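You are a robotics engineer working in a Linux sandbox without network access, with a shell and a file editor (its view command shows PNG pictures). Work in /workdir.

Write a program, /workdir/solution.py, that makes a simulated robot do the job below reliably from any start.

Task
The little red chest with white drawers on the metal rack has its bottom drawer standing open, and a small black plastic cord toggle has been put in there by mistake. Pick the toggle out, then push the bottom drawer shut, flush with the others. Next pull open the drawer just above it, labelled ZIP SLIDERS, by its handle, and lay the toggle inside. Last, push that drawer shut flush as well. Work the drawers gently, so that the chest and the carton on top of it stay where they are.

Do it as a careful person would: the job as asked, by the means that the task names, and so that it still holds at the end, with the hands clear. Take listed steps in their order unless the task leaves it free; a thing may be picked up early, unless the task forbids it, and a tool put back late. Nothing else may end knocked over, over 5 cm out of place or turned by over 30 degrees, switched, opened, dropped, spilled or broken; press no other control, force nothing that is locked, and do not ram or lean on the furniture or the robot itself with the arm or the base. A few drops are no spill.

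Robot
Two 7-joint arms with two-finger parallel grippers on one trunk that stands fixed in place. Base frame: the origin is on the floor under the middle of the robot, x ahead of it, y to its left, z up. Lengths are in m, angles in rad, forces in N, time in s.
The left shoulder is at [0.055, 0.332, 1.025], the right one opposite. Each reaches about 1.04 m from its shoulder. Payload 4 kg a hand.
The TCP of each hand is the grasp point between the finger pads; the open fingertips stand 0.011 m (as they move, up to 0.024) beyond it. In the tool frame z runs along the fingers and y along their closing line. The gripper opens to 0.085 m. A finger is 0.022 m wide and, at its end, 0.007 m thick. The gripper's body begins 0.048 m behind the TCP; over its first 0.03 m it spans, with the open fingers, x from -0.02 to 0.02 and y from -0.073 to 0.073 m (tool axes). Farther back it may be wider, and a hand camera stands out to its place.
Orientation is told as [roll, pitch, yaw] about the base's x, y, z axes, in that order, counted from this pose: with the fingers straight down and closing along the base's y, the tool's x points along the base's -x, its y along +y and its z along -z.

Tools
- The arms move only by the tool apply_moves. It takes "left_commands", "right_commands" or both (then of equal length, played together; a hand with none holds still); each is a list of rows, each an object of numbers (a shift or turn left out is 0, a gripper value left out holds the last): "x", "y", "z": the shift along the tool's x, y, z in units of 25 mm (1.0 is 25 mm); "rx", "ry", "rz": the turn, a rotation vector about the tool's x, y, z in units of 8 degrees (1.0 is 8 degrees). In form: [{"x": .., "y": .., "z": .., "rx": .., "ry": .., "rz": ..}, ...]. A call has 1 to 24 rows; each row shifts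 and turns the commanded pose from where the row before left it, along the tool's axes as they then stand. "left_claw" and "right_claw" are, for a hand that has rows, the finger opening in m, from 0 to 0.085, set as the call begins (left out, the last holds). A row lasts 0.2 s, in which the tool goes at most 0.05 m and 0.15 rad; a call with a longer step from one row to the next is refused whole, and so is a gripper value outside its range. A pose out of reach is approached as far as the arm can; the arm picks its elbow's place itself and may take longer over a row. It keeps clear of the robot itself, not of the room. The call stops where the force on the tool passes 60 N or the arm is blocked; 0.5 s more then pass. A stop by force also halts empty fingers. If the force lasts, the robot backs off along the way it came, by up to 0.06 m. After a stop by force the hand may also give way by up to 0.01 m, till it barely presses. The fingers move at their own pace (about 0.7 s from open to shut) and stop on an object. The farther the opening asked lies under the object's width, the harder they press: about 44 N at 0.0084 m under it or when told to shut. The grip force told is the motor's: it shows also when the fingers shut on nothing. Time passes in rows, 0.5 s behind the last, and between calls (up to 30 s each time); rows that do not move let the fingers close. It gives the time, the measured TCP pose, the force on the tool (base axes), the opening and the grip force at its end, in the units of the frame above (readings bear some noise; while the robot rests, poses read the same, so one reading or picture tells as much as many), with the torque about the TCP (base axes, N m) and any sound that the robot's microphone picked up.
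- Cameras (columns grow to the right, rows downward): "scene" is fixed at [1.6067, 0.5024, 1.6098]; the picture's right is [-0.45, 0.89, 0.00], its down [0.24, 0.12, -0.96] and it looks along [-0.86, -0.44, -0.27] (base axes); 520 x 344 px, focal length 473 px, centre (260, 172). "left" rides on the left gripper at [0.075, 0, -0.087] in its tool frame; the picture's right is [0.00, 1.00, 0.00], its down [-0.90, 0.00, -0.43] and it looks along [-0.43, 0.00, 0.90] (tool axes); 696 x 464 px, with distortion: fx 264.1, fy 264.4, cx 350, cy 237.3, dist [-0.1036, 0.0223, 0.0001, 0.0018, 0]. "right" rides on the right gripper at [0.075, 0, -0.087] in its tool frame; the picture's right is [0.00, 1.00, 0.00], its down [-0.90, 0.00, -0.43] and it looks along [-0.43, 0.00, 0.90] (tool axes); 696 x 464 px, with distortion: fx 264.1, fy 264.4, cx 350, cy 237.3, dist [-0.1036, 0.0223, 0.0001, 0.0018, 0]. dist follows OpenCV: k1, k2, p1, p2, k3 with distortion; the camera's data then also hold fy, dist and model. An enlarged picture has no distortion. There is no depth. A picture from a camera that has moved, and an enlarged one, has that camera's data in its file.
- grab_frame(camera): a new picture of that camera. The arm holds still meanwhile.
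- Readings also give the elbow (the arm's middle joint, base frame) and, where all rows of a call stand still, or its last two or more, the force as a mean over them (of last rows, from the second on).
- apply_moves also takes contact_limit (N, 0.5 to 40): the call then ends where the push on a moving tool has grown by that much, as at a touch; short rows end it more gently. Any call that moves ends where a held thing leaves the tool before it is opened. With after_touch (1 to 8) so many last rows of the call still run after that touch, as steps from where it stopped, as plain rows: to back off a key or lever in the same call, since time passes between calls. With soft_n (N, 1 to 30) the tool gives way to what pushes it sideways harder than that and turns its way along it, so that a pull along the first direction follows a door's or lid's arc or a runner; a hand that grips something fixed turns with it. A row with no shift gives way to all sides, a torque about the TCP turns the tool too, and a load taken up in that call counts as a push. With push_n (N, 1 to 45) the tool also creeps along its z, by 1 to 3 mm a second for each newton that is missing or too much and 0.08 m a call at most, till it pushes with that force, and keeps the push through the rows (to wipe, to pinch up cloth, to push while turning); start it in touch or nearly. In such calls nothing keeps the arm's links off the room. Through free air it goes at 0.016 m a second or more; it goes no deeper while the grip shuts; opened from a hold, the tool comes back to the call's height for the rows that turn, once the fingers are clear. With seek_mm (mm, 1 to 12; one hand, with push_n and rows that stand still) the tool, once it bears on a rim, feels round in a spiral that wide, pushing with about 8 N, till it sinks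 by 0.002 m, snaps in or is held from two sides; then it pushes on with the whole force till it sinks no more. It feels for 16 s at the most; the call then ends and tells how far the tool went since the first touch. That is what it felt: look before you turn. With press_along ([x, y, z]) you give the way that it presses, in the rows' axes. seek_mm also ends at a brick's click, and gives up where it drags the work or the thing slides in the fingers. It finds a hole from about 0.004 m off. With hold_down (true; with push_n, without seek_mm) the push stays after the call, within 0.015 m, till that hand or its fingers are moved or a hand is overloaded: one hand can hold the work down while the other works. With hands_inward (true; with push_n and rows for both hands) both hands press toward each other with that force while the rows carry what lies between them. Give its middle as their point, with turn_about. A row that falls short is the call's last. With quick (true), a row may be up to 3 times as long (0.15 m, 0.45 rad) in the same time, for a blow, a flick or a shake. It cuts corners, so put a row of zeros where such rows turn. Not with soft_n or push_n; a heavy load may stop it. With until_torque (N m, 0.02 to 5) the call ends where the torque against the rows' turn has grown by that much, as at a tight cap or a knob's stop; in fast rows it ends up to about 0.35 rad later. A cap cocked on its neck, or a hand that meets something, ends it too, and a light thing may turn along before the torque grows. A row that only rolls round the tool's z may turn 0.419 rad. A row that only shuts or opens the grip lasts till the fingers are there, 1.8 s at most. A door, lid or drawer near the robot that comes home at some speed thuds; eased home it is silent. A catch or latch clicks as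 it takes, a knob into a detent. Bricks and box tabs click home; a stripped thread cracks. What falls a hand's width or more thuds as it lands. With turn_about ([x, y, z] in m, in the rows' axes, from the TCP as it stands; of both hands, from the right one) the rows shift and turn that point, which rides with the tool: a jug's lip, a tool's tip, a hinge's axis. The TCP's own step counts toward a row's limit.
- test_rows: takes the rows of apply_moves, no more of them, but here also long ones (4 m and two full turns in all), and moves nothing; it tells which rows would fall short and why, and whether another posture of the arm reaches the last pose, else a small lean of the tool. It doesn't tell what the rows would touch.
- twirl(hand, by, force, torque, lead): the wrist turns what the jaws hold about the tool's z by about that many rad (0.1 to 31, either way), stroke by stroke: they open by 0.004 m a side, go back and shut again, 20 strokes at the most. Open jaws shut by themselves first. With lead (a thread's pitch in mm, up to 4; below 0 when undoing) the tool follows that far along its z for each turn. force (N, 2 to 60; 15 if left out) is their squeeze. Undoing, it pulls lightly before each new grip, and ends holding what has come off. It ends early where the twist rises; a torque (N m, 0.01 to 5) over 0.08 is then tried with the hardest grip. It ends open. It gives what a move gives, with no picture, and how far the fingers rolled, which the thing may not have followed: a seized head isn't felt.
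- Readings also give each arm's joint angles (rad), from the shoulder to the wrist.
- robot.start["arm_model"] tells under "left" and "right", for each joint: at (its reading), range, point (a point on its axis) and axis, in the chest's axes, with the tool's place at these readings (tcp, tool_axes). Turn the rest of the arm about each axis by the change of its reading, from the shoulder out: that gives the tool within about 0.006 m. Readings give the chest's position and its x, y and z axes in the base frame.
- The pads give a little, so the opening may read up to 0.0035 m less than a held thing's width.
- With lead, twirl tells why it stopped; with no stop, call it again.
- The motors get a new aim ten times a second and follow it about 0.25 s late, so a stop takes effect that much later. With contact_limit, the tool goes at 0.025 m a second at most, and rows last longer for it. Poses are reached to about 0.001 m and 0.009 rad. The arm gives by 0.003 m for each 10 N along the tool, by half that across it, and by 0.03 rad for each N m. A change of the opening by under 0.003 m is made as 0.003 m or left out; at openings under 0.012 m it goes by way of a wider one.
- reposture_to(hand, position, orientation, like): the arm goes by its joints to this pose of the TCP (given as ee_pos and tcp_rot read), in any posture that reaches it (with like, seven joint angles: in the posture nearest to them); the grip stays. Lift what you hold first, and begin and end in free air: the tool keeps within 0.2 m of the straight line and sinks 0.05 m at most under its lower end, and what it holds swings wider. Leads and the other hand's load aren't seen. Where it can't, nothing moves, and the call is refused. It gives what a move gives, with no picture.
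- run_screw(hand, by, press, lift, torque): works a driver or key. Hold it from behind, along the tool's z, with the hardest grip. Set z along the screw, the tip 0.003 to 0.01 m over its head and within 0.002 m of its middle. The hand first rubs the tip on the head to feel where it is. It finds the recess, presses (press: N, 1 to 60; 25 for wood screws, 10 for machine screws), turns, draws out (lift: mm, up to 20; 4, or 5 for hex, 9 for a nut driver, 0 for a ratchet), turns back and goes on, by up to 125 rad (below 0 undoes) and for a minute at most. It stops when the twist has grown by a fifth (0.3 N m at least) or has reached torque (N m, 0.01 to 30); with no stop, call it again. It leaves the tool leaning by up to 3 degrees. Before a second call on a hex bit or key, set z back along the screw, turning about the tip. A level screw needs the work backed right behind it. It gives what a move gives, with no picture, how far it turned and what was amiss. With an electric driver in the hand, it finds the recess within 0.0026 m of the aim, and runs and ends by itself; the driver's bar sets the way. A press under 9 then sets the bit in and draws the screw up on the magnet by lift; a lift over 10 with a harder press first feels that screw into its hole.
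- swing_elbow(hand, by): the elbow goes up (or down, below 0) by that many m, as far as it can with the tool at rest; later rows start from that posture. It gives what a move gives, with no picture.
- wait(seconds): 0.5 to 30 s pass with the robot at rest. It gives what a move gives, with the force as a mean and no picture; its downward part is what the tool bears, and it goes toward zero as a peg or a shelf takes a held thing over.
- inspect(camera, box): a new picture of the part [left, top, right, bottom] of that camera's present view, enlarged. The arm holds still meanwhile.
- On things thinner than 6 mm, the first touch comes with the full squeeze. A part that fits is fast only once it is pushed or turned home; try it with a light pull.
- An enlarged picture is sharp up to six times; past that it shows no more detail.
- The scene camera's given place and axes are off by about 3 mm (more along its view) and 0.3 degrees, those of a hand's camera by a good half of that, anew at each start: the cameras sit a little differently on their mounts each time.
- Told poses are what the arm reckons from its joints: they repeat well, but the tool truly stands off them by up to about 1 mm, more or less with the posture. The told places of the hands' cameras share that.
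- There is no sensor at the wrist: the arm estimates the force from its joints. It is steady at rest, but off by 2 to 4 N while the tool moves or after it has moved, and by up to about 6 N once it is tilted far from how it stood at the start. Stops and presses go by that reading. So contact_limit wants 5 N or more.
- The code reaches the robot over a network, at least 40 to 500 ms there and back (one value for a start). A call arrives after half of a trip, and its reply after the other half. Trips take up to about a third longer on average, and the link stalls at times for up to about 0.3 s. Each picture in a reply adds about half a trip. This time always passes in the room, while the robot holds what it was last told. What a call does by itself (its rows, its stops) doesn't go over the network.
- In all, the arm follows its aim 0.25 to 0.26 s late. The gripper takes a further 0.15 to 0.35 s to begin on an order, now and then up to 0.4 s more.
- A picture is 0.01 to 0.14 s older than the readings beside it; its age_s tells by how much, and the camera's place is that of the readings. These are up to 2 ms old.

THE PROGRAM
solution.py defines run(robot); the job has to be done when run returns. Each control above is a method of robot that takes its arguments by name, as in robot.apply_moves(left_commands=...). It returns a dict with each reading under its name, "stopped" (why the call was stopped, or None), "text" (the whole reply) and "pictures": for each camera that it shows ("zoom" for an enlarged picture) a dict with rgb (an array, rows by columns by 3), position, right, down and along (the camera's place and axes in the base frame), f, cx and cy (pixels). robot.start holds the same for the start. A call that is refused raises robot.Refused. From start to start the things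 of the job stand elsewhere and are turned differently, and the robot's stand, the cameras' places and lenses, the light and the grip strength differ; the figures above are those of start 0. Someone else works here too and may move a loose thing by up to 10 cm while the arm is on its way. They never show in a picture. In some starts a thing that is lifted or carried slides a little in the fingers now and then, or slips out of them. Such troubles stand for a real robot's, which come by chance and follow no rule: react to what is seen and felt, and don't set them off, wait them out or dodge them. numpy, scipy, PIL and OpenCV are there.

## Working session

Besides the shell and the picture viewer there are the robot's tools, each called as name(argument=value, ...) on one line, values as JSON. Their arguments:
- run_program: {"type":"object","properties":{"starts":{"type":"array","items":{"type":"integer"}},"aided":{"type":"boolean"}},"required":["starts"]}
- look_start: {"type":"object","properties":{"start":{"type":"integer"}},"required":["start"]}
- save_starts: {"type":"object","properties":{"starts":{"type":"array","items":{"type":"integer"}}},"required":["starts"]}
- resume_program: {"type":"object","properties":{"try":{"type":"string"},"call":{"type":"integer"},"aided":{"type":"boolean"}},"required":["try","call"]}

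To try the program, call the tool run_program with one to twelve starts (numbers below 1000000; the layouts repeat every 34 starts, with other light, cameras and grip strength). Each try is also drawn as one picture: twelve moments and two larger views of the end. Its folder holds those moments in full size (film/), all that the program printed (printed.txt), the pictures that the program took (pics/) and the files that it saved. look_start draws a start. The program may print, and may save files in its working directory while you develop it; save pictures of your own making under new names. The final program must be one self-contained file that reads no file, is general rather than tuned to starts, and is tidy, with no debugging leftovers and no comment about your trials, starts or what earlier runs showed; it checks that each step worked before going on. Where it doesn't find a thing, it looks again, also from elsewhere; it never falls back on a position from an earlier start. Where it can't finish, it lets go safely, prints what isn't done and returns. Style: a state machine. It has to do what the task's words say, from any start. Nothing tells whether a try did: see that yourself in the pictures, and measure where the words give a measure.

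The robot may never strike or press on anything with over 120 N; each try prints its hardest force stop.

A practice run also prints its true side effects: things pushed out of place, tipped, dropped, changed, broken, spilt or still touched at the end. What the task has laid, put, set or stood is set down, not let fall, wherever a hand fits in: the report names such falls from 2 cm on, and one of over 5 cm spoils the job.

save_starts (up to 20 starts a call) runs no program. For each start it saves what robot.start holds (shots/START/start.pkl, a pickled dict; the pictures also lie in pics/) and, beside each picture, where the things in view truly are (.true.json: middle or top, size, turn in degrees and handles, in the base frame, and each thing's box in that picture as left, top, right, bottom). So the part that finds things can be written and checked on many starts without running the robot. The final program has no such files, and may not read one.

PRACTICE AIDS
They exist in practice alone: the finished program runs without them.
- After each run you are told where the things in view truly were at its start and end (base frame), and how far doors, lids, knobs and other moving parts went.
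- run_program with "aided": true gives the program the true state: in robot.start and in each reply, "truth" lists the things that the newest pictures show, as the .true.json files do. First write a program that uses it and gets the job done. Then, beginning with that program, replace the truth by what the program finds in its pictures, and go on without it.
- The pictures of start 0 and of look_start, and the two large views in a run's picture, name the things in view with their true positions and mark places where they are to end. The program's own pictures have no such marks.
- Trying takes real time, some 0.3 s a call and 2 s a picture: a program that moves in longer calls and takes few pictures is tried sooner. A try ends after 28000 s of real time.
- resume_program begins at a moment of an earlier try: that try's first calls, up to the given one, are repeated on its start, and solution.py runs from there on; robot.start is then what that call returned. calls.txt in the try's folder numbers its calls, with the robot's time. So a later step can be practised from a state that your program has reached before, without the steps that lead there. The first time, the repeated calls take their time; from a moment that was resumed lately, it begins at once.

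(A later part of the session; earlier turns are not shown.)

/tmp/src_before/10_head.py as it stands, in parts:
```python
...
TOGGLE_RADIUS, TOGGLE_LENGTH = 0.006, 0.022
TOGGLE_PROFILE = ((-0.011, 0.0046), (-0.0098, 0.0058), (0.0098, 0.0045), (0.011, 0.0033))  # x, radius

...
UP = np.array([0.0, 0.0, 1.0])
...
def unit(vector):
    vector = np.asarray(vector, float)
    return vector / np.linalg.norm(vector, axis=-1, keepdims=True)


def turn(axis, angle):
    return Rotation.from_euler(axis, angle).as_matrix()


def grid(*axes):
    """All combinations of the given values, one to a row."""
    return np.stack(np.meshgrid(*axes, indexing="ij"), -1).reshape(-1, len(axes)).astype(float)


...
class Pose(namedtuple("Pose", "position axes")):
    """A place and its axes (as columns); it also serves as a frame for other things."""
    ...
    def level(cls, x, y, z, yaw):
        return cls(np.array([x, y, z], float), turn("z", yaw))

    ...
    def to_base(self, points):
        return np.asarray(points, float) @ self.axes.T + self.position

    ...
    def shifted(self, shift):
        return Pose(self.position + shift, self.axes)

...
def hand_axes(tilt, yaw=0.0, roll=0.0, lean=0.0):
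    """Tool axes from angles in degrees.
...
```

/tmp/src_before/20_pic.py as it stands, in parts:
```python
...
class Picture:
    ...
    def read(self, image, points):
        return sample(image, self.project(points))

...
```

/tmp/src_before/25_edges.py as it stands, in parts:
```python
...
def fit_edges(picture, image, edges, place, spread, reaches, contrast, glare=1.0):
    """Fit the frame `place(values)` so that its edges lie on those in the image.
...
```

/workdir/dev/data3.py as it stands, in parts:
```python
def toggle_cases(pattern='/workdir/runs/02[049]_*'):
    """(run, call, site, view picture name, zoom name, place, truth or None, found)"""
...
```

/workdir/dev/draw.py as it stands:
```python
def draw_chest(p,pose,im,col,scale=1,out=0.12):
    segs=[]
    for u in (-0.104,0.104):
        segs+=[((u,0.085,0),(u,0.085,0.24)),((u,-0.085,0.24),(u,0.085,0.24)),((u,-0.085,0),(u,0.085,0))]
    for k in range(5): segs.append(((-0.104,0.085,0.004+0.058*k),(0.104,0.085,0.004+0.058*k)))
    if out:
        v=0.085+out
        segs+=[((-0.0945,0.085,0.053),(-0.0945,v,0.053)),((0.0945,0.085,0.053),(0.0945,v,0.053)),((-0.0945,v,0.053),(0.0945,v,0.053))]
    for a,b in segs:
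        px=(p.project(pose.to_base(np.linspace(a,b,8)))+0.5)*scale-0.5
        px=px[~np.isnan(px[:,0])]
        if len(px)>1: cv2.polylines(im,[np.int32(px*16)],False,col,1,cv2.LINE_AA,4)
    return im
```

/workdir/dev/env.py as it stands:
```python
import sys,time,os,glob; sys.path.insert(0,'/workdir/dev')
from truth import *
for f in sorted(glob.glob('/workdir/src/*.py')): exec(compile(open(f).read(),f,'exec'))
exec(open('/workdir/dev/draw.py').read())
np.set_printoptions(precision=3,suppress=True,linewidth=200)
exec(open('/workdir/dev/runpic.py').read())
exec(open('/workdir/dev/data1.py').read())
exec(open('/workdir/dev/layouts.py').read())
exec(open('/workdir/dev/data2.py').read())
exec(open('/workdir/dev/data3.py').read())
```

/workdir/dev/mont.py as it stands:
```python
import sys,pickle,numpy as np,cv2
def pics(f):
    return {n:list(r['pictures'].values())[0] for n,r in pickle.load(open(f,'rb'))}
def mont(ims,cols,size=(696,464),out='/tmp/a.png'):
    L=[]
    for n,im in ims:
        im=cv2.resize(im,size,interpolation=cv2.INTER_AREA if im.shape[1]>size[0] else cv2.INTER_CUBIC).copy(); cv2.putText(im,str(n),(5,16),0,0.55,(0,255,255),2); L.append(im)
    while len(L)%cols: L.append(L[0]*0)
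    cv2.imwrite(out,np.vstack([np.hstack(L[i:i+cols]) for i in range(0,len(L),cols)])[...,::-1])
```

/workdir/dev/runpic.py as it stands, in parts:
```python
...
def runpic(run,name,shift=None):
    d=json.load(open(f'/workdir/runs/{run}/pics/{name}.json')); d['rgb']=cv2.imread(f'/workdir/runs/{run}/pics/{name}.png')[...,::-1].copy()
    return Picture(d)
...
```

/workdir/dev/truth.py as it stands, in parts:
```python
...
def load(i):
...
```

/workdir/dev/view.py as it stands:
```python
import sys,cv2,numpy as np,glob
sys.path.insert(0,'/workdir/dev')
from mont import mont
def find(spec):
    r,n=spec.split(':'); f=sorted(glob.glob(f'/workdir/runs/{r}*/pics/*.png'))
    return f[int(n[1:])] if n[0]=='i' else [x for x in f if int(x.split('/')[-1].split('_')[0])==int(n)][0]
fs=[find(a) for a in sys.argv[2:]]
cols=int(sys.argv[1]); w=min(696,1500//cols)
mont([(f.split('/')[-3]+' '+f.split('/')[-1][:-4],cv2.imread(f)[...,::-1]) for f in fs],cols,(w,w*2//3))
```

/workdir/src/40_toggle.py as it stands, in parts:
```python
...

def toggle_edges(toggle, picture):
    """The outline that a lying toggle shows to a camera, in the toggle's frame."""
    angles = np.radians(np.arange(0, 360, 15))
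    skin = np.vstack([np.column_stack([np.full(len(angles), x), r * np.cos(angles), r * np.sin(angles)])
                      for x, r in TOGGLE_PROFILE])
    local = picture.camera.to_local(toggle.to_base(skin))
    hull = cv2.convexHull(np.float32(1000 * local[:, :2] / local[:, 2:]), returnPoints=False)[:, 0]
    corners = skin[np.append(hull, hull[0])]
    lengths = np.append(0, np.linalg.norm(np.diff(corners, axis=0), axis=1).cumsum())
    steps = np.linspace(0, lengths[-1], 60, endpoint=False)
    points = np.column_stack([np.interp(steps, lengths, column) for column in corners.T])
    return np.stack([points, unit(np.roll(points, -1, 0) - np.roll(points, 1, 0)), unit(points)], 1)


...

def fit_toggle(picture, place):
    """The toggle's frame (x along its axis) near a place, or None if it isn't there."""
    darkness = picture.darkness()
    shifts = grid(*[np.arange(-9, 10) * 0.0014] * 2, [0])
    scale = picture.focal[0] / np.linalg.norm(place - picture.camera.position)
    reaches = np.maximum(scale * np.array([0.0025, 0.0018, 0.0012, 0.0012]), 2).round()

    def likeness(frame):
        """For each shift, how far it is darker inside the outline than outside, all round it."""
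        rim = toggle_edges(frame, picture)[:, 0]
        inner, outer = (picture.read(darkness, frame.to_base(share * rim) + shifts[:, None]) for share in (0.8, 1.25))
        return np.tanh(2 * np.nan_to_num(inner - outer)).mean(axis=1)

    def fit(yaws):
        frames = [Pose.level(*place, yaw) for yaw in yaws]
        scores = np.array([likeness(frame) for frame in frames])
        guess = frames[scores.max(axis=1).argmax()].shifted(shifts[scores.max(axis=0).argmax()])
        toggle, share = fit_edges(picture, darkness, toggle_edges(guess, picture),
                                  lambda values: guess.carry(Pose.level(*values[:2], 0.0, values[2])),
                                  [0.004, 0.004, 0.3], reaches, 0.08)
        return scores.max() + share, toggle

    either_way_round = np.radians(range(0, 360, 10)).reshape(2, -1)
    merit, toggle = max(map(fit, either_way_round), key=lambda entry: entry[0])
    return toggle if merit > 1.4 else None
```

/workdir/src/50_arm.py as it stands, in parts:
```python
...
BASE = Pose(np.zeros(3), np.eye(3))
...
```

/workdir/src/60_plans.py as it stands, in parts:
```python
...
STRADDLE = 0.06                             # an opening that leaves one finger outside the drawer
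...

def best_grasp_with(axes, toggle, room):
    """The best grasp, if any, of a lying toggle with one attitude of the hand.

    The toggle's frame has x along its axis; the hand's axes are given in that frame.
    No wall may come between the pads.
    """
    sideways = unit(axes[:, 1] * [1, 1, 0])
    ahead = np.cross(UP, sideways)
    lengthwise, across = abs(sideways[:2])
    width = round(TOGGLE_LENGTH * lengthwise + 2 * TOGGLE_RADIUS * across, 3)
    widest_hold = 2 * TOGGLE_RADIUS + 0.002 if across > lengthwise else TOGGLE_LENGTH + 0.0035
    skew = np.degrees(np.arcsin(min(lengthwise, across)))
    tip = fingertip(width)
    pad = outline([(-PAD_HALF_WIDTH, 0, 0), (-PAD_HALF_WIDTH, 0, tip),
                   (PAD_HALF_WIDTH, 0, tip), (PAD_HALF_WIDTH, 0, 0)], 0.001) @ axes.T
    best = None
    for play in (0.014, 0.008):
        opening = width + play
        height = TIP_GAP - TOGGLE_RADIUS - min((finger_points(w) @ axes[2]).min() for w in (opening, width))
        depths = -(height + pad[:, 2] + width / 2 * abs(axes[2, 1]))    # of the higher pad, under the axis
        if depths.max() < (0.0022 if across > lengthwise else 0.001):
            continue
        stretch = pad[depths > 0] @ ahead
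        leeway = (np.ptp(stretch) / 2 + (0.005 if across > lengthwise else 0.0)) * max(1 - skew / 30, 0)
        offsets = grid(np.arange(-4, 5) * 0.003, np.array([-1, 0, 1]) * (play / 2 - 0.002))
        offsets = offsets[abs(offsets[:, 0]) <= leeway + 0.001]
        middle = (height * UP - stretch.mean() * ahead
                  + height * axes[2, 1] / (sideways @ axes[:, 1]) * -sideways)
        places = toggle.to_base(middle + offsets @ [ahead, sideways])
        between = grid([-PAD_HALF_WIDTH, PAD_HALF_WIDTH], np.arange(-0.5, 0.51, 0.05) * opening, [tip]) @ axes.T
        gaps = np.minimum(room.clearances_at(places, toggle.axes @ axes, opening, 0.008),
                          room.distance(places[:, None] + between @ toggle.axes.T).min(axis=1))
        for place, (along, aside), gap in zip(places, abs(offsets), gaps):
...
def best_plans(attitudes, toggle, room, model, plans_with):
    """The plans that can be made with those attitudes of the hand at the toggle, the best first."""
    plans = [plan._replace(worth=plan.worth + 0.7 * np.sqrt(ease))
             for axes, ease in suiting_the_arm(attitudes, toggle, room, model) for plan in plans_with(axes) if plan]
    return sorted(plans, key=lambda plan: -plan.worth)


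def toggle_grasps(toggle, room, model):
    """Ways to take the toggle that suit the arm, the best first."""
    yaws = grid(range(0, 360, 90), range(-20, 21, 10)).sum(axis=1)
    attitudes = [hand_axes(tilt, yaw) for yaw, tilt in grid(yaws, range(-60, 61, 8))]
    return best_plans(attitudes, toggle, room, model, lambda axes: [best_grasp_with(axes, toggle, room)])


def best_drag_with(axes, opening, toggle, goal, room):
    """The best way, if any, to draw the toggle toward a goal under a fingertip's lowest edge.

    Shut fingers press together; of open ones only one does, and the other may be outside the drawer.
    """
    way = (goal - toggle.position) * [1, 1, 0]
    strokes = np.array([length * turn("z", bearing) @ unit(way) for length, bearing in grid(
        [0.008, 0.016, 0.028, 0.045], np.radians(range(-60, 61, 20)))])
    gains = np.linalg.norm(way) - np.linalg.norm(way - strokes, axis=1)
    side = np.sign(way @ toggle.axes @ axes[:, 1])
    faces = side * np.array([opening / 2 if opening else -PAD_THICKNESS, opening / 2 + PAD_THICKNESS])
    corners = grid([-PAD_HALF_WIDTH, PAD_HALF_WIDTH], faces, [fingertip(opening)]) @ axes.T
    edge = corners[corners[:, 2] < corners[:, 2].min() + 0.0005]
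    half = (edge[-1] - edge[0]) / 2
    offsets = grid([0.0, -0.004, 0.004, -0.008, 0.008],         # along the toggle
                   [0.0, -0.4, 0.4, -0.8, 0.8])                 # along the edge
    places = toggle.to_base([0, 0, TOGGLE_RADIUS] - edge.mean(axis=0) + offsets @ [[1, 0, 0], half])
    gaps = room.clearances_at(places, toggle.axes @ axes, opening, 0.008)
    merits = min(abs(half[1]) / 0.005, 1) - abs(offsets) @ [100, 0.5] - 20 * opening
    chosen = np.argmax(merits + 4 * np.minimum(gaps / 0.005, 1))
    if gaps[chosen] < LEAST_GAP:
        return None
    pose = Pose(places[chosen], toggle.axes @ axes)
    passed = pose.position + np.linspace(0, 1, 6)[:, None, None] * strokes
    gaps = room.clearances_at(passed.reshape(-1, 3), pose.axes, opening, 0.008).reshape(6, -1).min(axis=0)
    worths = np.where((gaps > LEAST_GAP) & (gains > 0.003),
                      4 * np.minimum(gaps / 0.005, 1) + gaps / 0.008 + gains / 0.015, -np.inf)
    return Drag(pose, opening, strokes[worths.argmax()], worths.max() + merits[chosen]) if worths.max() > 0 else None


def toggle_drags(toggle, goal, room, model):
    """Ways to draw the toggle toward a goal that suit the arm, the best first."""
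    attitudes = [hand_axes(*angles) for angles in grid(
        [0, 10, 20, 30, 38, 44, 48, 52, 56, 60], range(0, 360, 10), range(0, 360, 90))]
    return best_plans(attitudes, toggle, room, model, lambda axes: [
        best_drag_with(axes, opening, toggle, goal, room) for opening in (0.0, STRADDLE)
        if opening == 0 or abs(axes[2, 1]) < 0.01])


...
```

```bash
cd /workdir && cat runs/030_start15/log.txt | cut -c1-220; echo; sed -n '/open_drawer/,$p' runs/030_start24/log.txt | cut -c1-220
```

```text
find_table #0 t=0
make_room #0 t=0
find_chest #3 t=7
  search 3.31 err [2.5, -0.6, 0.0] yaw -0.66
  chest share 0.98 err [1.6, -0.7, -0.1] yaw 0.58
look_at_chest #8 t=14
  chest share 0.98 err [1.4, -0.2, -0.1] yaw 0.58
  out 119.8 expected 128.0 true 0.12 
find_toggle #11 t=17
  rim err [0.2, 1.4, -1.2] yaw 0.18
  toggle #15 drawer [76.7, -7.7] 152 err [0.7, 0.8, -1.2] 0 tilt 0
reach_for_toggle #15 t=21
    repost#17 1.6s off 0.09
      from [-2.62 -0.68 -2.08  0.8  -0.09  1.75 -1.23] like [-2.59 -0.72 -1.99  0.63  0.06  1.59 -1.44] got [-2.58 -0.74 -1.9   0.63 -0.02  1.59 -1.41]
    repost#19 2.2s off 0.08
      from [-2.63 -0.73 -1.92  0.68 -0.18  1.61 -1.88] like [-2.7  -0.71 -1.96  0.72 -0.32  1.63 -2.36] got [-2.68 -0.73 -1.88  0.73 -0.38  1.64 -2.34]
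  plan tilt 30 az 22 xz 0.0 yz -0.5 open 0.000 gap 7.7 stroke [-44.8, 4.5] eye [-0.1, -0.7, -1.7]
drag_toggle #20 t=50
  pressed to [-0.3, 0.2, -0.5] F [-0.9 -3.5  4.5] #25
  drive 45.0 F [ 0.3 -3.4  3. ]
look_at_chest #30 t=67
  chest share 0.95 err [1.4, -0.4, -0.1] yaw 0.18
  out 120.2 expected 119.8 true 0.12 
find_toggle #34 t=71
  rim err [1.0, 0.5, -0.0] yaw 0.25
  toggle #38 drawer [31.1, -1.2] 152 err [0.9, 0.6, -0.0] 1 tilt 0
reach_for_toggle #38 t=77
    repost#40 2.5s off 0.09
      from [-2.62 -0.7  -2.05  0.78 -0.12  1.78 -1.22] like [-2.53 -0.67 -2.12  0.8   0.22  1.37 -1.07] got [-2.51 -0.69 -2.02  0.8   0.14  1.37 -1.03]
    repost#42 2.2s off 0.11
      from [-2.47 -0.63 -2.24  0.83  0.62  0.98 -0.95] like [-2.36 -0.62 -2.24  0.85  0.9   0.57 -0.77] got [-2.34 -0.64 -2.15  0.84  0.78  0.56 -0.71]
    repost#43 2.7s off 0.15
      from [-2.34 -0.64 -2.15  0.84  0.78  0.56 -0.71] like [-2.39 -0.64 -2.04  0.92  1.28  0.38 -0.61] got [-2.44 -0.61 -2.18  0.92  1.43  0.44 -0.66]
    repost#44 3.5s off 0.02
      from [-2.44 -0.61 -2.18  0.92  1.43  0.44 -0.66] like [-2.43 -0.67 -1.85  0.98  1.66 -0.46 -0.45] got [-2.43 -0.66 -1.86  0.99  1.66 -0.46 -0.43]
  plan tilt 28 az 42 xz -0.5 yz 0.0 open 0.033 gap 7.0 firm True eye [-0.0, -0.7, -1.8]
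take_toggle #47 t=102
  shut to 11.8
lay_toggle #51 t=109
    repost#52 4.0s off 0.07
      from [-2.49 -0.73 -1.42  1.12  2.39 -1.51 -0.11] like [-2.13 -0.87 -1.81  1.09  2.44 -1.25 -0.19] got [-2.12 -0.9  -1.74  1.08  2.38 -1.29 -0.17]
    repost#53 2.6s off 0.10
      from [-2.12 -0.9  -1.74  1.08  2.38 -1.29 -0.17] like [-1.77 -1.   -2.21  1.06  2.5  -0.99 -0.28] got [-1.74 -1.03 -2.11  1.06  2.4  -1.03 -0.23]
    stop#55 ommanded pose now lies on the row's line, as far along as the tool got [-1.1, -0.8, 0.0]
  touch 6.7 table z 0.7500
find_toggle #58 t=129
    repost#61 2.3s off 0.09
      from [-1.69 -1.06 -1.92  0.98  2.43 -1.26 -0.6 ] like [-1.73 -0.99 -1.96  1.1   2.33 -1.25 -1.13] got [-1.71 -1.02 -1.87  1.11  2.25 -1.29 -1.09]
    repost#62 2.4s off 0.08
      from [-1.71 -1.02 -1.87  1.11  2.25 -1.29 -1.09] like [-1.76 -0.94 -1.94  1.23  2.17 -1.25 -1.62] got [-1.74 -0.98 -1.86  1.23  2.1  -1.3  -1.58]
  toggle #65 table [4.0, 3.8] 59 err [0.6, 1.2, -0.3] 0 tilt 0
shut_drawer #65 t=141
    repost#69 3.5s off 0.02
      from [-1.88 -0.97 -1.86  1.26  1.35 -0.39 -1.89] like [-1.94 -0.99 -1.87  1.22  1.05  0.45 -1.8 ] got [-1.94 -1.   -1.87  1.22  1.03  0.45 -1.78]
  chest share 0.98 err [1.1, -0.1, -0.3] yaw 0.25
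  out 120.2 expected 120.2 true 0.12 
  drive 118.1 F [-1.6 -1.9  1.9]
  chest share 0.96 err [0.6, -0.7, -0.8] yaw 0.25
  out 4.8 expected 5.3 true 0.005 
  drive 9.5 F [-2.7  3.5  3.8]
    short#87 [0.0, -2.3, -0.7] 0.003 [-2.25 -0.92 -1.84  1.45  0.36  1.13 -1.56]
  chest share 0.94 err [0.9, -1.3, -0.6] yaw 0.25
  out -0.4 expected 0.0 true 0.0 
open_drawer #90 t=185
  shut to 5.9
  drive 118.0 F [-0.6 -5.3  7.3]
    short#100 [0.8, 1.7, -1.0] 0.002 [-2.32 -1.17 -2.    0.93  0.57  1.66 -0.07]
  chest share 1.00 err [1.0, -0.3, 0.4] yaw 0.25
  out 117.3 expected 117.4 true 0.118 
find_toggle #105 t=216
  toggle #111 table [3.7, 3.6] 59 err [0.4, 1.0, -0.3] -0 tilt 0
reach_for_toggle #111 t=226
  plan tilt 20 az -31 xz -0.3 yz 0.0 open 0.026 gap 31.8 firm True eye [-0.1, -0.7, -1.7]
take_toggle #120 t=250
    stop#122 ommanded pose now lies on the row's line, as far along as the tool got [-0.9, -1.6, 1.7]
  touch -1.9 table z 0.7567
  shut to 11.8
    stop#126 e held thing left the tool; the commanded pose is now the measured one [-1.0, -1.0, -0.3]
find_toggle #127 t=264
  toggle none #134 at [31.0, 59.0, 6.0] true [29.3, 58.1, 11.3]
  toggle none #135 at [-112.0, 89.0, 6.0] true [29.3, 58.1, 11.3]
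  toggle none #136 at [86.0, 143.0, 6.0] true [29.3, 58.1, 11.3]
  toggle none #137 at [134.0, 103.0, 6.0] true [29.3, 58.1, 11.3]
  toggle none #140 at [32.0, 58.0, 6.0] true [29.3, 58.1, 11.3]
  toggle none #141 at [-94.0, 102.0, 6.0] true [29.3, 58.1, 11.3]
  toggle none #142 at [166.0, 30.0, 6.0] true [29.3, 58.1, 11.3]
  toggle none #143 at [175.0, 94.0, 6.0] true [29.3, 58.1, 11.3]
    repost#144 5.0s off 0.06
      from [-1.85 -0.51 -2.33  1.76 -0.96  0.76  1.16] like [-1.69 -0.5  -2.36  1.68 -0.71  0.71  0.67] got [-1.66 -0.52 -2.3   1.68 -0.76  0.73  0.7 ]
  toggle none #147 at [31.0, 59.0, 6.0] true [29.3, 58.1, 11.3]
  toggle none #148 at [-69.0, 123.0, 6.0] true [29.3, 58.1, 11.3]
  toggle none #149 at [62.0, 160.0, 6.0] true [29.3, 58.1, 11.3]
  toggle none #150 at [-13.0, 172.0, 6.0] true [29.3, 58.1, 11.3]
  toggle #153 table [30.0, 59.2] 133 err [0.7, 1.1, -5.3] 89 tilt 90
reach_for_toggle #153 t=293
  plan tilt 12 az -47 xz -0.2 yz 0.0 open 0.036 gap 32.4 firm True eye [-0.1, -0.7, -1.8]
take_toggle #159 t=310
    stop#161 ommanded pose now lies on the row's line, as far along as the tool got [0.5, -2.6, 0.5]
  touch -2.5 table z 0.7567
  shut to 11.8
lay_toggle #165 t=323
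    repost#166 3.5s off 0.04
      from [-1.85 -0.96 -2.43  0.92 -0.43  1.26  2.44] like [-1.99 -0.88 -2.24  0.77 -0.12  1.2   2.5 ] got [-1.98 -0.89 -2.2   0.78 -0.16  1.2   2.52]
    repost#167 3.1s off 0.03
      from [-1.98 -0.89 -2.2   0.78 -0.16  1.2   2.52] like [-2.53 -0.56 -1.95  0.89 -0.07  1.56  2.3 ] got [-2.55 -0.55 -1.98  0.88 -0.05  1.56  2.29]
find_toggle #172 t=341
    repost#175 2.1s off 0.09
      from [-2.47 -0.59 -1.84  0.82 -0.02  1.5   1.97] like [-2.42 -0.58 -1.85  0.76  0.13  1.44  1.58] got [-2.44 -0.55 -1.94  0.76  0.2   1.45  1.55]
    repost#178 2.5s off 0.08
      from [-2.36 -0.54 -1.78  0.85 -0.04  1.54  0.45] like [-2.33 -0.5  -1.82  0.91 -0.07  1.58 -0.14] got [-2.31 -0.53 -1.74  0.91 -0.13  1.58 -0.11]
  rim err [0.6, 0.8, -0.8] yaw 0.26
  toggle #181 drawer [3.3, -23.8] 114 err [2.8, -4.3, -5.8] 5 tilt 90
shut_drawer #181 t=358
  chest share 1.00 err [1.0, -0.9, -0.4] yaw 0.26
  out 117.3 expected 117.3 true 0.118 
  drive 114.9 F [-2.8  1.4  1.6]
  chest share 0.93 err [0.4, -1.2, -0.9] yaw 0.26
  out 4.1 expected 5.1 true 0.005 
    #197 heard: thud
  drive 8.9 F [-4.   2.8  1.2]
    short#201 [-0.1, -2.7, -0.4] 0.007 [-2.22 -1.03 -1.52  1.36  0.08  1.17 -1.23]
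  chest share 0.86 err [1.6, -1.2, -0.9] yaw -0.31
  out -1.1 expected 0.0 true 0.0 

open_drawer #69 t=132
    repost#73 3.1s off 0.04
      from [-2.12 -1.15 -1.72  1.2  -0.92  0.38 -0.89] like [-2.15 -1.13 -1.79  1.21 -1.45 -0.38 -0.65] got [-2.14 -1.15 -1.75  1.2  -1.47 -0.35 -0.66]
  shut to 6.0
  drive 118.0 F [ 2.6 -3.2  1.5]
  chest share 0.97 err [0.9, -0.8, -0.8] yaw -0.05
  out 117.5 expected 117.9 true 0.118 
find_toggle #86 t=170
    repost#90 3.9s off 0.01
      from [-1.91 -0.8  -2.2   1.11 -1.86 -0.4   1.14] like [-1.9  -0.86 -2.15  1.1  -1.57  0.38  0.93] got [-1.89 -0.86 -2.14  1.09 -1.56  0.38  0.92]
  toggle #94 table [0.9, -1.1] 150 err [-0.4, 1.7, -2.2] 1 tilt 0
reach_for_toggle #94 t=187
  plan tilt 36 az -30 xz -0.6 yz 0.0 open 0.036 gap 32.2 firm True eye [-0.9, 0.0, 0.6]
take_toggle #102 t=208
    stop#104 ommanded pose now lies on the row's line, as far along as the tool got [-0.1, -0.6, 1.7]
  touch -1.5 table z 0.7548
    short#105 [0.5, -1.4, -1.9] 0.006 [-1.95 -1.24 -2.56  0.89 -0.24  0.58  2.54]
  shut to 21.9
    stop#108 e held thing left the tool; the commanded pose is now the measured one [0.6, 0.0, -0.7]
find_toggle #109 t=223
  toggle #116 table [17.7, 5.8] 106 err [-1.3, 1.8, -2.2] -90 tilt 90
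reach_for_toggle #116 t=235
  plan tilt 28 az 16 xz -0.5 yz 0.0 open 0.026 gap 31.7 firm True eye [-0.9, 0.0, 0.6]
take_toggle #125 t=260
    stop#127 ommanded pose now lies on the row's line, as far along as the tool got [-0.9, -0.6, 0.9]
  touch -1.0 table z 0.7548
  shut to 12.0
lay_toggle #131 t=272
    repost#132 4.8s off 0.03
      from [-1.98 -0.98 -2.21  1.12 -1.16  1.06 -2.16] like [-2.03 -0.86 -2.19  1.1  -1.03  1.18 -1.62] got [-2.02 -0.87 -2.16  1.1  -1.06  1.2  -1.61]
find_toggle #144 t=306
    repost#151 2.6s off 0.08
      from [-2.29 -0.56 -1.88  0.76 -0.09  1.72 -0.3 ] like [-2.28 -0.53 -1.96  0.8  -0.1   1.75 -0.91] got [-2.27 -0.55 -1.88  0.8  -0.16  1.76 -0.88]
  rim err [0.2, 0.1, -1.8] yaw 0.12
  toggle #153 drawer [1.0, -1.4] 110 err [0.1, -0.5, -1.8] -74 tilt 90
shut_drawer #153 t=322
  chest share 0.97 err [0.0, -2.1, -0.7] yaw 0.12
  out 118.0 expected 117.5 true 0.118 
  drive 116.4 F [ 1.4  1.1 -1.2]
  chest share 0.93 err [0.1, -1.4, -1.0] yaw 0.12
  out 4.6 expected 5.0 true 0.005 
    #169 heard: thud
  drive 9.0 F [ 0.2  4.6 -2.9]
    short#173 [-0.5, -3.4, -0.4] 0.003 [-2.06 -0.97 -1.61  1.35  0.18  1.18 -1.31]
  chest share 0.88 err [-0.5, -1.5, -1.0] yaw 0.12
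  out -0.8 expected 0.0 true 0.0 
```

```bash
cd /workdir && cat /tmp/t17.py; ls runs/030_start15/pics | head -80 | tr '\n' ' '; python dev/view.py 4 030_start15:133 030_start15:134 030_start15:140 030_start15:147 030_start15:152 030_start15:153 030_start15:180 030_start15:181
```

```text
exec(open('/workdir/dev/env.py').read())
C=toggle_cases(*sys.argv[1:])
exec(open('/workdir/src/40_toggle.py').read().replace('return toggle if merit > 1.4 else None','return toggle,merit'))
R=[(c['miss']<0.02,c['site'],c['run'],c['zoom'],fit_toggle(runpic(c['run'],c['zoom']),c['place'])[1]) for c in C]
print('TRUE',[(*r[2:4],round(r[4],2)) for r in sorted((r for r in R if r[0]),key=lambda r:r[4])[:8]])
print('FALSE',[(*r[2:4],round(r[4],2)) for r in sorted((r for r in R if not r[0]),key=lambda r:-r[4])[:5]])
000_left.json 000_left.png 000_right.json 000_right.png 000_scene.json 000_scene.png 009_right.json 009_right.png 010_zoom.json 010_zoom.png 012_right.json 012_right.png 013_zoom.json 013_zoom.png 017_right.json 017_right.png 018_zoom.json 018_zoom.png 041_right.json 041_right.png 042_zoom.json 042_zoom.png 046_right.json 046_right.png 047_zoom.json 047_zoom.png 083_right.json 083_right.png 084_zoom.json 084_zoom.png 093_right.json 093_right.png 094_zoom.json 094_zoom.png 103_right.json 103_right.png 104_zoom.json 104_zoom.png 112_right.json 112_right.png 113_zoom.json 113_zoom.png 130_right.json 130_right.png 131_zoom.json 131_zoom.png 136_right.json 136_right.png 137_zoom.json 137_zoom.png 163_right.json 163_right.png 164_zoom.json 164_zoom.png 165_zoom.json 165_zoom.png 166_zoom.json 166_zoom.png 167_zoom.json 167_zoom.png 169_right.json 169_right.png 170_zoom.json 170_zoom.png 171_zoom.json 171_zoom.png 172_zoom.json 172_zoom.png 173_zoom.json 173_zoom.png 177_right.json 177_right.png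 178_zoom.json 178_zoom.png 179_zoom.json 179_zoom.png 180_zoom.json 180_zoom.png 181_zoom.json 181_zoom.png Traceback (most recent call last):
  File "/workdir/dev/view.py", line 7, in <module>
    fs=[find(a) for a in sys.argv[2:]]
        ~~~~^^^
  File "/workdir/dev/view.py", line 6, in find
    return f[int(n[1:])] if n[0]=='i' else [x for x in f if int(x.split('/')[-1].split('_')[0])==int(n)][0]
                                           ~~~~~~~~~~~~~~~~~~~~~~~~~~~~~~~~~~~~~~~~~~~~~~~~~~~~~~~~~~~~~^^^
IndexError: list index out of range
```

```bash
cd /workdir && ls runs/030_start15/pics/*.png | xargs -n1 basename | tail -22 | tr '\n' ' '; cat dev/data3.py dev/runpic.py; tail -3 runs/030_start15/calls.txt | cut -c1-200
```

```text
166_zoom.png 167_zoom.png 169_right.png 170_zoom.png 171_zoom.png 172_zoom.png 173_zoom.png 177_right.png 178_zoom.png 179_zoom.png 180_zoom.png 181_zoom.png 183_right.png 184_zoom.png 215_right.png 216_zoom.png 219_right.png 220_zoom.png 229_right.png 230_zoom.png 239_right.png 240_zoom.png def toggle_cases(pattern='/workdir/runs/02[049]_*'):
    """(run, call, site, view picture name, zoom name, place, truth or None, found)"""
    C=[]
    for d in sorted(glob.glob(pattern)):
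        run=os.path.basename(d); log=open(d+'/log.txt').read()
        calls=[l.split() for l in open(d+'/calls.txt') if l[0].isdigit()]
        Z=sorted(os.path.basename(f)[:-4] for f in glob.glob(d+'/pics/*zoom.png')); V=sorted(os.path.basename(f)[:-4] for f in glob.glob(d+'/pics/*_right.png')+glob.glob(d+'/pics/*_left.png'))[2:]
        zi=[int(c[0]) for c in calls if c[3]=='inspect']; vi=[int(c[0]) for c in calls if c[3]=='grab_frame']
        if len(zi)!=len(Z) or len(vi)!=len(V): print('skip',run,len(zi),len(Z),len(vi),len(V)); continue
        ch=true_chest(int(run.split('start')[1])); level=0
        for l in log.splitlines():
            if l.startswith('open_drawer'): level=1
            m=re.match(r'  toggle (none )?#(\d+) ',l)
            if not m or int(m[2]) not in zi: continue
            n=int(m[2]); z=Z[zi.index(n)]; v=V[max(k for k,c in enumerate(vi) if c<n)]
            L=[np.array(eval(x))/1000 for x in re.findall(r'\[.*?\]',l)]
            if len(L)<2: continue
            p=runpic(run,z); site='drawer' if p.camera.position[2]>1.2 else 'table'
            h=(1.099+level*PITCH) if site=='drawer' else 0.762
            ray=p.camera.axes@np.array([*((np.array(p.rgb.shape[1::-1])/2-p.centre)/p.focal),1]); place=p.camera.position+ray*(h-p.camera.position[2])/ray[2]
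            miss=np.linalg.norm((L[0]-L[1]) if m[1] else L[1])
            C.append(dict(run=run,n=n,site=site,level=level,view=v,zoom=z,place=place,miss=miss,found=not m[1],local=(L[1] if m[1] else L[0])[:2],ch=ch))
    return C
import json,cv2,numpy as np
def runpic(run,name,shift=None):
    d=json.load(open(f'/workdir/runs/{run}/pics/{name}.json')); d['rgb']=cv2.imread(f'/workdir/runs/{run}/pics/{name}.png')[...,::-1].copy()
    return Picture(d)
def true_chest(i):
    s,T,c,A=load(i%34); c=c.copy(); c[2]=1.08
    return Pose(c,A)
def show_edges(p,pose,edges,image,reach=4,scale=2,contrast=0.12):
    im=cv2.resize(p.rgb.astype(np.uint8),None,fx=scale,fy=scale,interpolation=cv2.INTER_CUBIC)
    px=p.project(pose.to_base(edges[:,0])); f,n=seek_edges(p,image,pose,edges,reach,contrast)
    for a,b in zip(px,f):
        if np.isfinite(a[0]): cv2.circle(im,tuple(np.int32(((a+.5)*scale-.5)*16)),16,(0,255,0),-1,cv2.LINE_AA,4)
        if np.isfinite(b[0]): cv2.circle(im,tuple(np.int32(((b+.5)*scale-.5)*16)),16,(0,255,255),-1,cv2.LINE_AA,4)
    return im
def excess(p):
    r,g,b=cv2.split(p.rgb); e=cv2.GaussianBlur(np.maximum(r-np.maximum(g,b),0),(0,0),0.6); return e/max(np.percentile(e,99),30)
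202 392.8 s apply_moves
203 393.0 s grab_frame
204 393.4 s inspect
```

```bash
cd /workdir && python dev/view.py 4 030_start15:163 030_start15:164 030_start15:170 030_start15:178 030_start15:183 030_start15:184 030_start15:215 030_start15:216
```

```text
(no output)
```

View /tmp/a.png

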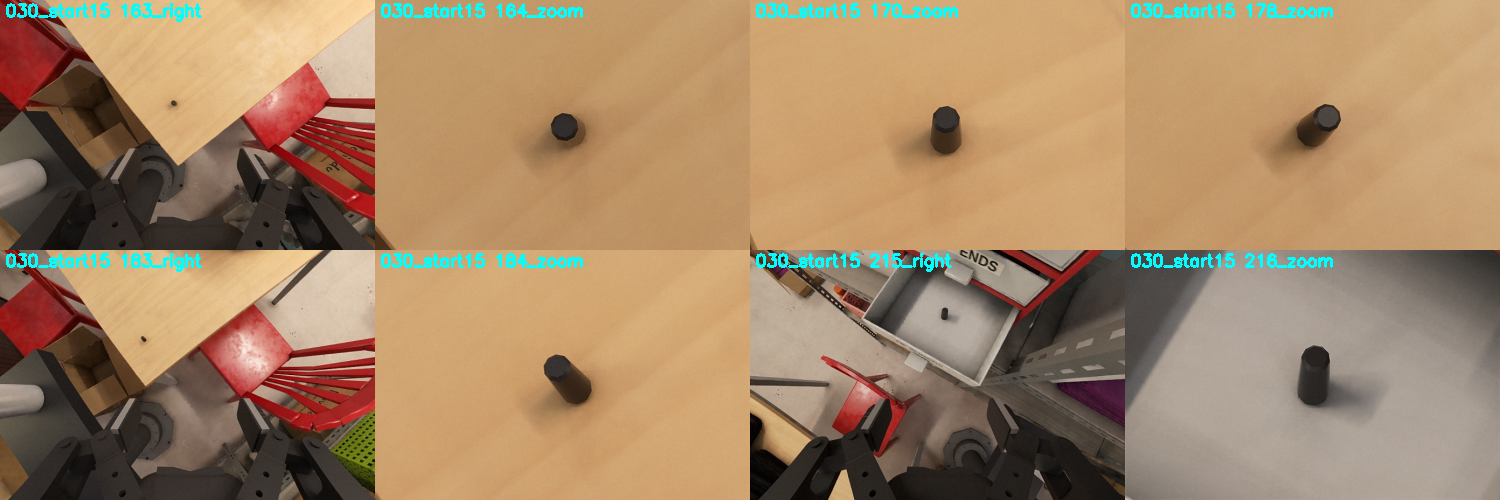

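```bash
cd /workdir && python - <<'EOF'
p='src/40_toggle.py'; s=open(p).read()
s=s.replace('"""The outline that a lying toggle shows to a camera, in the toggle\'s frame."""','"""The outline that the toggle shows to a camera, in the toggle\'s frame."""')
old=s[s.index('def fit_toggle('):]
new='''def fit_toggle(picture, place):
    """The frame (x along its axis) of a toggle that lies or stands near a place, or None if none does."""
    darkness = picture.darkness()
    shifts = grid(*[np.arange(-9, 10) * 0.0014] * 2, [0])
    scale = picture.focal[0] / np.linalg.norm(place - picture.camera.position)
    reaches = np.maximum(scale * np.array([0.0025, 0.0018, 0.0012, 0.0012]), 2).round()

    def likeness(frame):
        """For each shift, how far it is darker inside the outline than outside, all round it."""
        rim = toggle_edges(frame, picture)[:, 0]
        inner, outer = (picture.read(darkness, frame.to_base(share * rim) + shifts[:, None]) for share in (0.8, 1.25))
        return np.tanh(2 * np.nan_to_num(inner - outer)).mean(axis=1)

    def fit(frames):
        scores = np.array([likeness(frame) for frame in frames])
        guess = frames[scores.max(axis=1).argmax()].shifted(shifts[scores.max(axis=0).argmax()])
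        toggle, share = fit_edges(
            picture, darkness, toggle_edges(guess, picture),
            lambda values: Pose(guess.position + (*values[:2], 0.0), turn("z", values[2]) @ guess.axes),
            [0.004, 0.004, 0.3], reaches, 0.08)
        return scores.max() + share - 0.15 * stands(toggle), toggle

    lying = [Pose.level(*place, yaw) for yaw in np.radians(range(0, 360, 10))]
    standing = [Pose(place + STANDING_RISE * UP, turn("y", angle)) for angle in (-np.pi / 2, np.pi / 2)]
    merit, toggle = max(map(fit, (lying[:18], lying[18:], standing)), key=lambda entry: entry[0])
    return toggle if merit > 1.4 else None
'''
s=s.replace(old,new)
s=s.replace('''def toggle_edges(''','''def stands(toggle):
    return bool(abs(toggle.axes[2, 0]) > 0.5)


def toggle_edges(''',1)
open(p,'w').write(s)
p='src/10_head.py'; s=open(p).read()
s=s.replace('''TOGGLE_PROFILE =''','''STANDING_RISE = TOGGLE_LENGTH / 2 - TOGGLE_RADIUS       # of its middle, when it stands on an end
TOGGLE_PROFILE =''')
open(p,'w').write(s)
EOF
cat > /tmp/t24.py <<'EOF'
exec(open('/workdir/dev/env.py').read())
C=toggle_cases('/workdir/runs/0[23][049]_*')[int(sys.argv[1])::2]
exec(open('/workdir/src/40_toggle.py').read().replace('merit, toggle = max(map(fit, (lying[:18], lying[18:], standing)), key=lambda entry: entry[0])','return [e[0] for e in map(fit, (lying[:18], lying[18:], standing))]'))
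import pickle
R=[(c['miss']<0.02,c['site'],c['run'],c['zoom'],fit_toggle(runpic(c['run'],c['zoom']),c['place'])) for c in C]
pickle.dump(R,open('/tmp/r%s.pk'%sys.argv[1],'wb'))
EOF
(python /tmp/t24.py 0 & python /tmp/t24.py 1; wait); python - <<'EOF'
import pickle
R=pickle.load(open('/tmp/r0.pk','rb'))+pickle.load(open('/tmp/r1.pk','rb'))
print(len(R))
T=[(r[2],r[3],round(max(r[4][:2]),2),round(r[4][2],2)) for r in R if r[0]]
print('TRUE by standing-lying',sorted(T,key=lambda t:t[2]-t[3])[:16])
F=[(r[2],r[3],round(max(r[4][:2]),2),round(r[4][2],2)) for r in R if not r[0]]
print('FALSE lying',sorted(F,key=lambda t:-t[2])[:5]); print('FALSE standing',sorted(F,key=lambda t:-t[3])[:8])
EOF
```

```text
331
TRUE by standing-lying [('030_start15', '170_zoom', np.float64(1.19), np.float64(1.72)), ('030_start15', '164_zoom', np.float64(0.91), np.float64(1.43)), ('030_start15', '178_zoom', np.float64(1.2), np.float64(1.63)), ('030_start15', '184_zoom', np.float64(1.4), np.float64(1.78)), ('030_start15', '216_zoom', np.float64(1.53), np.float64(1.73)), ('029_start15', '046_zoom', np.float64(1.2), np.float64(0.85)), ('030_start30', '019_zoom', np.float64(1.91), np.float64(1.47)), ('029_start15', '027_zoom', np.float64(1.31), np.float64(0.87)), ('030_start53', '089_zoom', np.float64(1.89), np.float64(1.35)), ('024_start41', '062_zoom', np.float64(1.93), np.float64(1.39)), ('024_start41', '123_zoom', np.float64(1.92), np.float64(1.36)), ('024_start40', '027_zoom', np.float64(1.78), np.float64(1.22)), ('030_start25', '026_zoom', np.float64(1.78), np.float64(1.22)), ('030_start19', '128_zoom', np.float64(1.89), np.float64(1.32)), ('029_start15', '041_zoom', np.float64(0.99), np.float64(0.42)), ('030_start27', '161_zoom', np.float64(1.95), np.float64(1.35))]
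FALSE lying [('024_start43', '211_zoom', np.float64(1.28), np.float64(0.26)), ('024_start43', '213_zoom', np.float64(1.28), np.float64(0.31)), ('024_start40', '105_zoom', np.float64(1.27), np.float64(0.58)), ('024_start40', '096_zoom', np.float64(1.21), np.float64(0.51)), ('029_start19', '064_zoom', np.float64(1.2), np.float64(0.15))]
FALSE standing [('029_start15', '064_zoom', np.float64(1.09), np.float64(0.8)), ('024_start40', '117_zoom', np.float64(1.02), np.float64(0.78)), ('029_start19', '071_zoom', np.float64(1.15), np.float64(0.77)), ('030_start15', '181_zoom', np.float64(1.09), np.float64(0.76)), ('029_start15', '142_zoom', np.float64(1.09), np.float64(0.75)), ('024_start43', '206_zoom', np.float64(0.89), np.float64(0.73)), ('029_start15', '063_zoom', np.float64(1.0), np.float64(0.72)), ('029_start15', '152_zoom', np.float64(0.98), np.float64(0.72))]
```

```bash
cd /workdir && python - <<'EOF'
p='src/40_toggle.py'; s=open(p).read()
s=s.replace(" + share - 0.15 * stands(toggle), toggle"," + share, toggle")
s=s.replace('''def stands(toggle):
    return bool(abs(toggle.axes[2, 0]) > 0.5)


''','')
open(p,'w').write(s)
p='src/60_plans.py'; s=open(p).read()
s=s.replace('''def best_grasp_with(axes, toggle, room):
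    """The best grasp, if any, of a lying toggle with one attitude of the hand.

    The toggle's frame has x along its axis; the hand's axes are given in that frame.
    No wall may come between the pads.
    """
    sideways = unit(axes[:, 1] * [1, 1, 0])
    ahead = np.cross(UP, sideways)
    lengthwise, across = abs(sideways[:2])
''','''def stands(toggle):
    return abs(toggle.axes[2, 0]) > 0.5


def best_grasp_with(axes, toggle, standing, room):
    """The best grasp, if any, of the toggle with one attitude of the hand and no wall between the pads.

    `toggle` is a level frame one radius above the ground, with x along a lying toggle;
    the hand's axes are given in that frame.
    """
    sideways = unit(axes[:, 1] * [1, 1, 0])
    ahead = np.cross(UP, sideways)
    lengthwise, across = (0.0, 1.0) if standing else abs(sideways[:2])
''')
s=s.replace('''        leeway = (np.ptp(stretch) / 2 + (0.005 if across > lengthwise else 0.0)) * max(1 - skew / 30, 0)
''','''        overhang = 0.005 if across > lengthwise and not standing else 0.0
        leeway = (np.ptp(stretch) / 2 + overhang) * max(1 - skew / 30, 0)
''')
s=s.replace('''    yaws = grid(range(0, 360, 90), range(-20, 21, 10)).sum(axis=1)
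    attitudes = [hand_axes(tilt, yaw) for yaw, tilt in grid(yaws, range(-60, 61, 8))]
    return best_plans(attitudes, toggle, room, model, lambda axes: [best_grasp_with(axes, toggle, room)])
''','''    standing = stands(toggle)
    foot = BASE.shifted(toggle.position - STANDING_RISE * UP) if standing else toggle
    yaws = range(0, 360, 15) if standing else grid(range(0, 360, 90), range(-20, 21, 10)).sum(axis=1)
    attitudes = [hand_axes(tilt, yaw) for yaw, tilt in grid(yaws, range(-60, 61, 8))]
    return best_plans(attitudes, foot, room, model, lambda axes: [best_grasp_with(axes, foot, standing, room)])
''')
s=s.replace('''    attitudes = [hand_axes(*angles) for angles in grid(
        [0, 10, 20, 30, 38, 44, 48, 52, 56, 60], range(0, 360, 10), range(0, 360, 90))]
    return best_plans(attitudes, toggle, room, model, lambda axes: [
        best_drag_with(axes, opening, toggle, goal, room) for opening in (0.0, STRADDLE)
''','''    head = BASE.shifted(toggle.position + STANDING_RISE * UP) if stands(toggle) else toggle
    attitudes = [hand_axes(*angles) for angles in grid(
        [0, 10, 20, 30, 38, 44, 48, 52, 56, 60], range(0, 360, 10), range(0, 360, 90))]
    return best_plans(attitudes, head, room, model, lambda axes: [
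        best_drag_with(axes, opening, head, goal, room) for opening in (0.0, STRADDLE)
''')
s=s.replace('''    Shut fingers press together; of open ones only one does, and the other may be outside the drawer.
''','''    `toggle` is a level frame one radius under its top.  Shut fingers press together;
    of open ones only one does, and the other may be outside the drawer.
''')
open(p,'w').write(s)
EOF
sed -n '/^def resting_poses/,/^def pushing/p' src/60_plans.py
```

```text
def resting_poses(ground, offsets, held, opening, room, hand):
    """Poses that set a held toggle on the ground at one of some offsets, the best first."""
    attitudes = [hand_axes(*angles) for angles in grid(range(-54, 55, 6), range(0, 360, 10))]
    ends = held.to_base(grid([-TOGGLE_LENGTH / 2, TOGGLE_LENGTH / 2], [0], [0]))
    paths, costs = [], []
    for axes, _ in suiting_the_arm(attitudes, BASE.shifted(ground.position), room, hand.model):
        lowest = min((ends @ axes[2]).min() - TOGGLE_RADIUS, (finger_points(0.016) @ axes[2]).min())
        fall = held.position @ axes[2] - TOGGLE_RADIUS - lowest
        places = ground.to_base(offsets) - (axes @ held.position) * [1, 1, 0] - lowest * UP
        gaps = room.clearances_at(places, axes, opening, 0.012)
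        faults = 100 * (fall - gaps) + 10 * np.linalg.norm(offsets, axis=1)
        for k in np.argsort(faults)[:2]:
            if gaps[k] > 0.0035 and fall < 0.012:
                paths.append([Pose(places[k], axes), Pose(places[k] + 0.04 * UP, axes)])
                costs.append(faults[k])
    return [path[0] for path in by_ease(paths, costs, hand, room)]


def pushing_paths(chest, level, out, room, hand):
```

```bash
cd /workdir && ls runs | tr '\n' ' '; echo; grep -l "left the tool" runs/*/log.txt runs/*/printed.txt | xargs -n1 dirname | sort -u; grep -c "shut to \(1[12]\|2[12]\)" runs/*/log.txt | awk -F: '{s+=$2} END{print s" grips"}'; sed -n '/take_toggle/,$p' runs/024_start43/log.txt | cut -c1-200 | grep -v "from \[" | head -70
```

```text
003_start0 004_start0 005_start9 006_start9 008_start4 009_start0 010_start0 011_start0 012_start20 012_start4 013_start103 013_start104 013_start107 013_start110 013_start114 013_start117 013_start119 013_start121 013_start127 013_start129 013_start130 013_start132 014_start4 015_start4 016_start21 016_start23 016_start32 016_start5 017_start0 018_start0 019_start0 020_start1 020_start21 020_start28 020_start31 020_start32 020_start8 021_start28 022_start28 023_start28 024_start28 024_start36 024_start37 024_start40 024_start41 024_start43 024_start44 024_start45 024_start46 024_start47 024_start48 024_start8 025_start43 029_start0 029_start15 029_start16 029_start17 029_start18 029_start19 029_start20 029_start22 029_start4 029_start40 029_start43 029_start8 030_start15 030_start19 030_start24 030_start25 030_start26 030_start27 030_start29 030_start30 030_start33 030_start53 
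runs/010_start0
runs/020_start32
runs/024_start43
runs/030_start15
runs/030_start24
74 grips
take_toggle #24 t=50
  shut to 22.0
lay_toggle #28 t=58
    repost#29 4.3s off 0.03
    stop#36 ommanded pose now lies on the row's line, as far along as the tool got [-1.6, 1.5, 0.4]
  touch 7.4 table z 0.7500
find_toggle #39 t=89
    repost#43 2.6s off 0.11
  toggle #47 table [-1.7, 2.0] 13 err [-2.5, 1.5, 0.4] 0 tilt 0
shut_drawer #47 t=104
  chest share 0.99 err [-0.7, -0.3, 0.5] yaw -0.34
  out 118.7 expected 119.0 true 0.12 
  drive 116.8 F [1.9 3.7 0. ]
  chest share 0.89 err [-0.6, -0.9, 0.1] yaw -0.34
  out 3.2 expected 4.7 true 0.0055 
    short#66 [0.4, 2.2, 0.1] 0.002 [-2.15 -1.   -1.74  1.4   0.23  1.24 -1.49]
    #67 heard: thud
  drive 7.8 F [2.1 4.5 0.5]
    short#68 [-0.3, -1.9, 0.7] 0.004 [-2.12 -1.02 -1.76  1.34  0.23  1.32 -1.52]
  chest share 0.87 err [-0.8, -0.8, 0.0] yaw -0.34
  out -1.5 expected 0.0 true 0.0007 
open_drawer #71 t=148
    repost#73 3.1s off 0.03
  shut to 5.9
    short#80 [-1.3, -2.6, 0.1] 0.004 [-2.14 -1.14 -1.93  1.11 -2.59 -1.5  -0.1 ]
  drive 118.0 F [ 0.8 -4.9  3.2]
    short#83 [0.3, 3.3, -0.9] 0.007 [-2.13 -1.18 -1.94  0.96 -2.61 -1.63 -0.06]
  chest share 0.89 err [-0.8, -0.6, 0.7] yaw -0.34
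  out 115.7 expected 117.4 true 0.1172 
find_toggle #88 t=190
    repost#90 7.3s off 0.01
t: 200.9
left_ee_pos: [0.1598, 0.6403, 1.2251]
left_tcp_rot: [-0.002, 0.003, 1.251]
left_ft_force: [-0.3, -1.8, -1.4]
left_wrist_torque: [0.36, -0.06, -0.16]
left_grip_width: 0.0851
left_grasp_force: 0.1
left_joint angles: [-2.281, 0.255, -1.401, 1.194, 0.262, 1.895, 2.862]
left_elbow: [-0.0139, 0.399, 1.433]
right_ee_pos: [0.6712, -0.1209, 1.31]
right_tcp_rot: [-1.588, 1.442, 0.766]
right_ft_force: [1.2, 0.1, 1.1]
right_wrist_torque: [-0.11, -0.31, 0.12]
right_grip_width: 0.0851
right_grasp_force: 0.0
right_joint angles: [-1.937, -0.866, -2.061, 0.981, -2.335, -1.166, 1.51]
right_elbow: [0.16
  toggle #96 table [-1.3, 1.5] 13 err [-2.1, 1.0, 0.4] 0 tilt 0
reach_for_toggle #96 t=212
  plan tilt 20 az 13 xz -0.3 yz 0.0 open 0.036 gap 32.3 firm True eye [-0.4, 0.3, -5.3]
take_toggle #106 t=240
    stop#108 ommanded pose now lies on the row's line, as far along as the tool got [-2.3, 0.8, 1.5]
  touch -3.4 table z 0.7574
  shut to 22.0
lay_toggle #112 t=254
    repost#113 10.5s off 0.04
t: 264.4
left_ee_pos: [0.1599, 0.6403, 1.2251]
left_tcp_rot: [-0.002, 0.003, 1.251]
left_ft_force: [-0.8, -1.8, 0.3]
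left_wrist_torque: [0.27, -0.1, -0.12]
left_grip_width: 0.0851
left_grasp_force: 0.1
left_joint angles: [-2.281, 0.255, -1.4, 1.194, 0.262, 1.895, 2.862]
left_elbow: [-0.013, 0.3991, 1.433]
right_ee_pos: [0.4894, 0.2036, 0.978]
right_tcp_rot: [-0.178, -0.278, 1.725]
right_ft_force: [-0.5, 2.0, -1.3]
right_wrist_torque: [-0.27, -0.13, -0.1]
```

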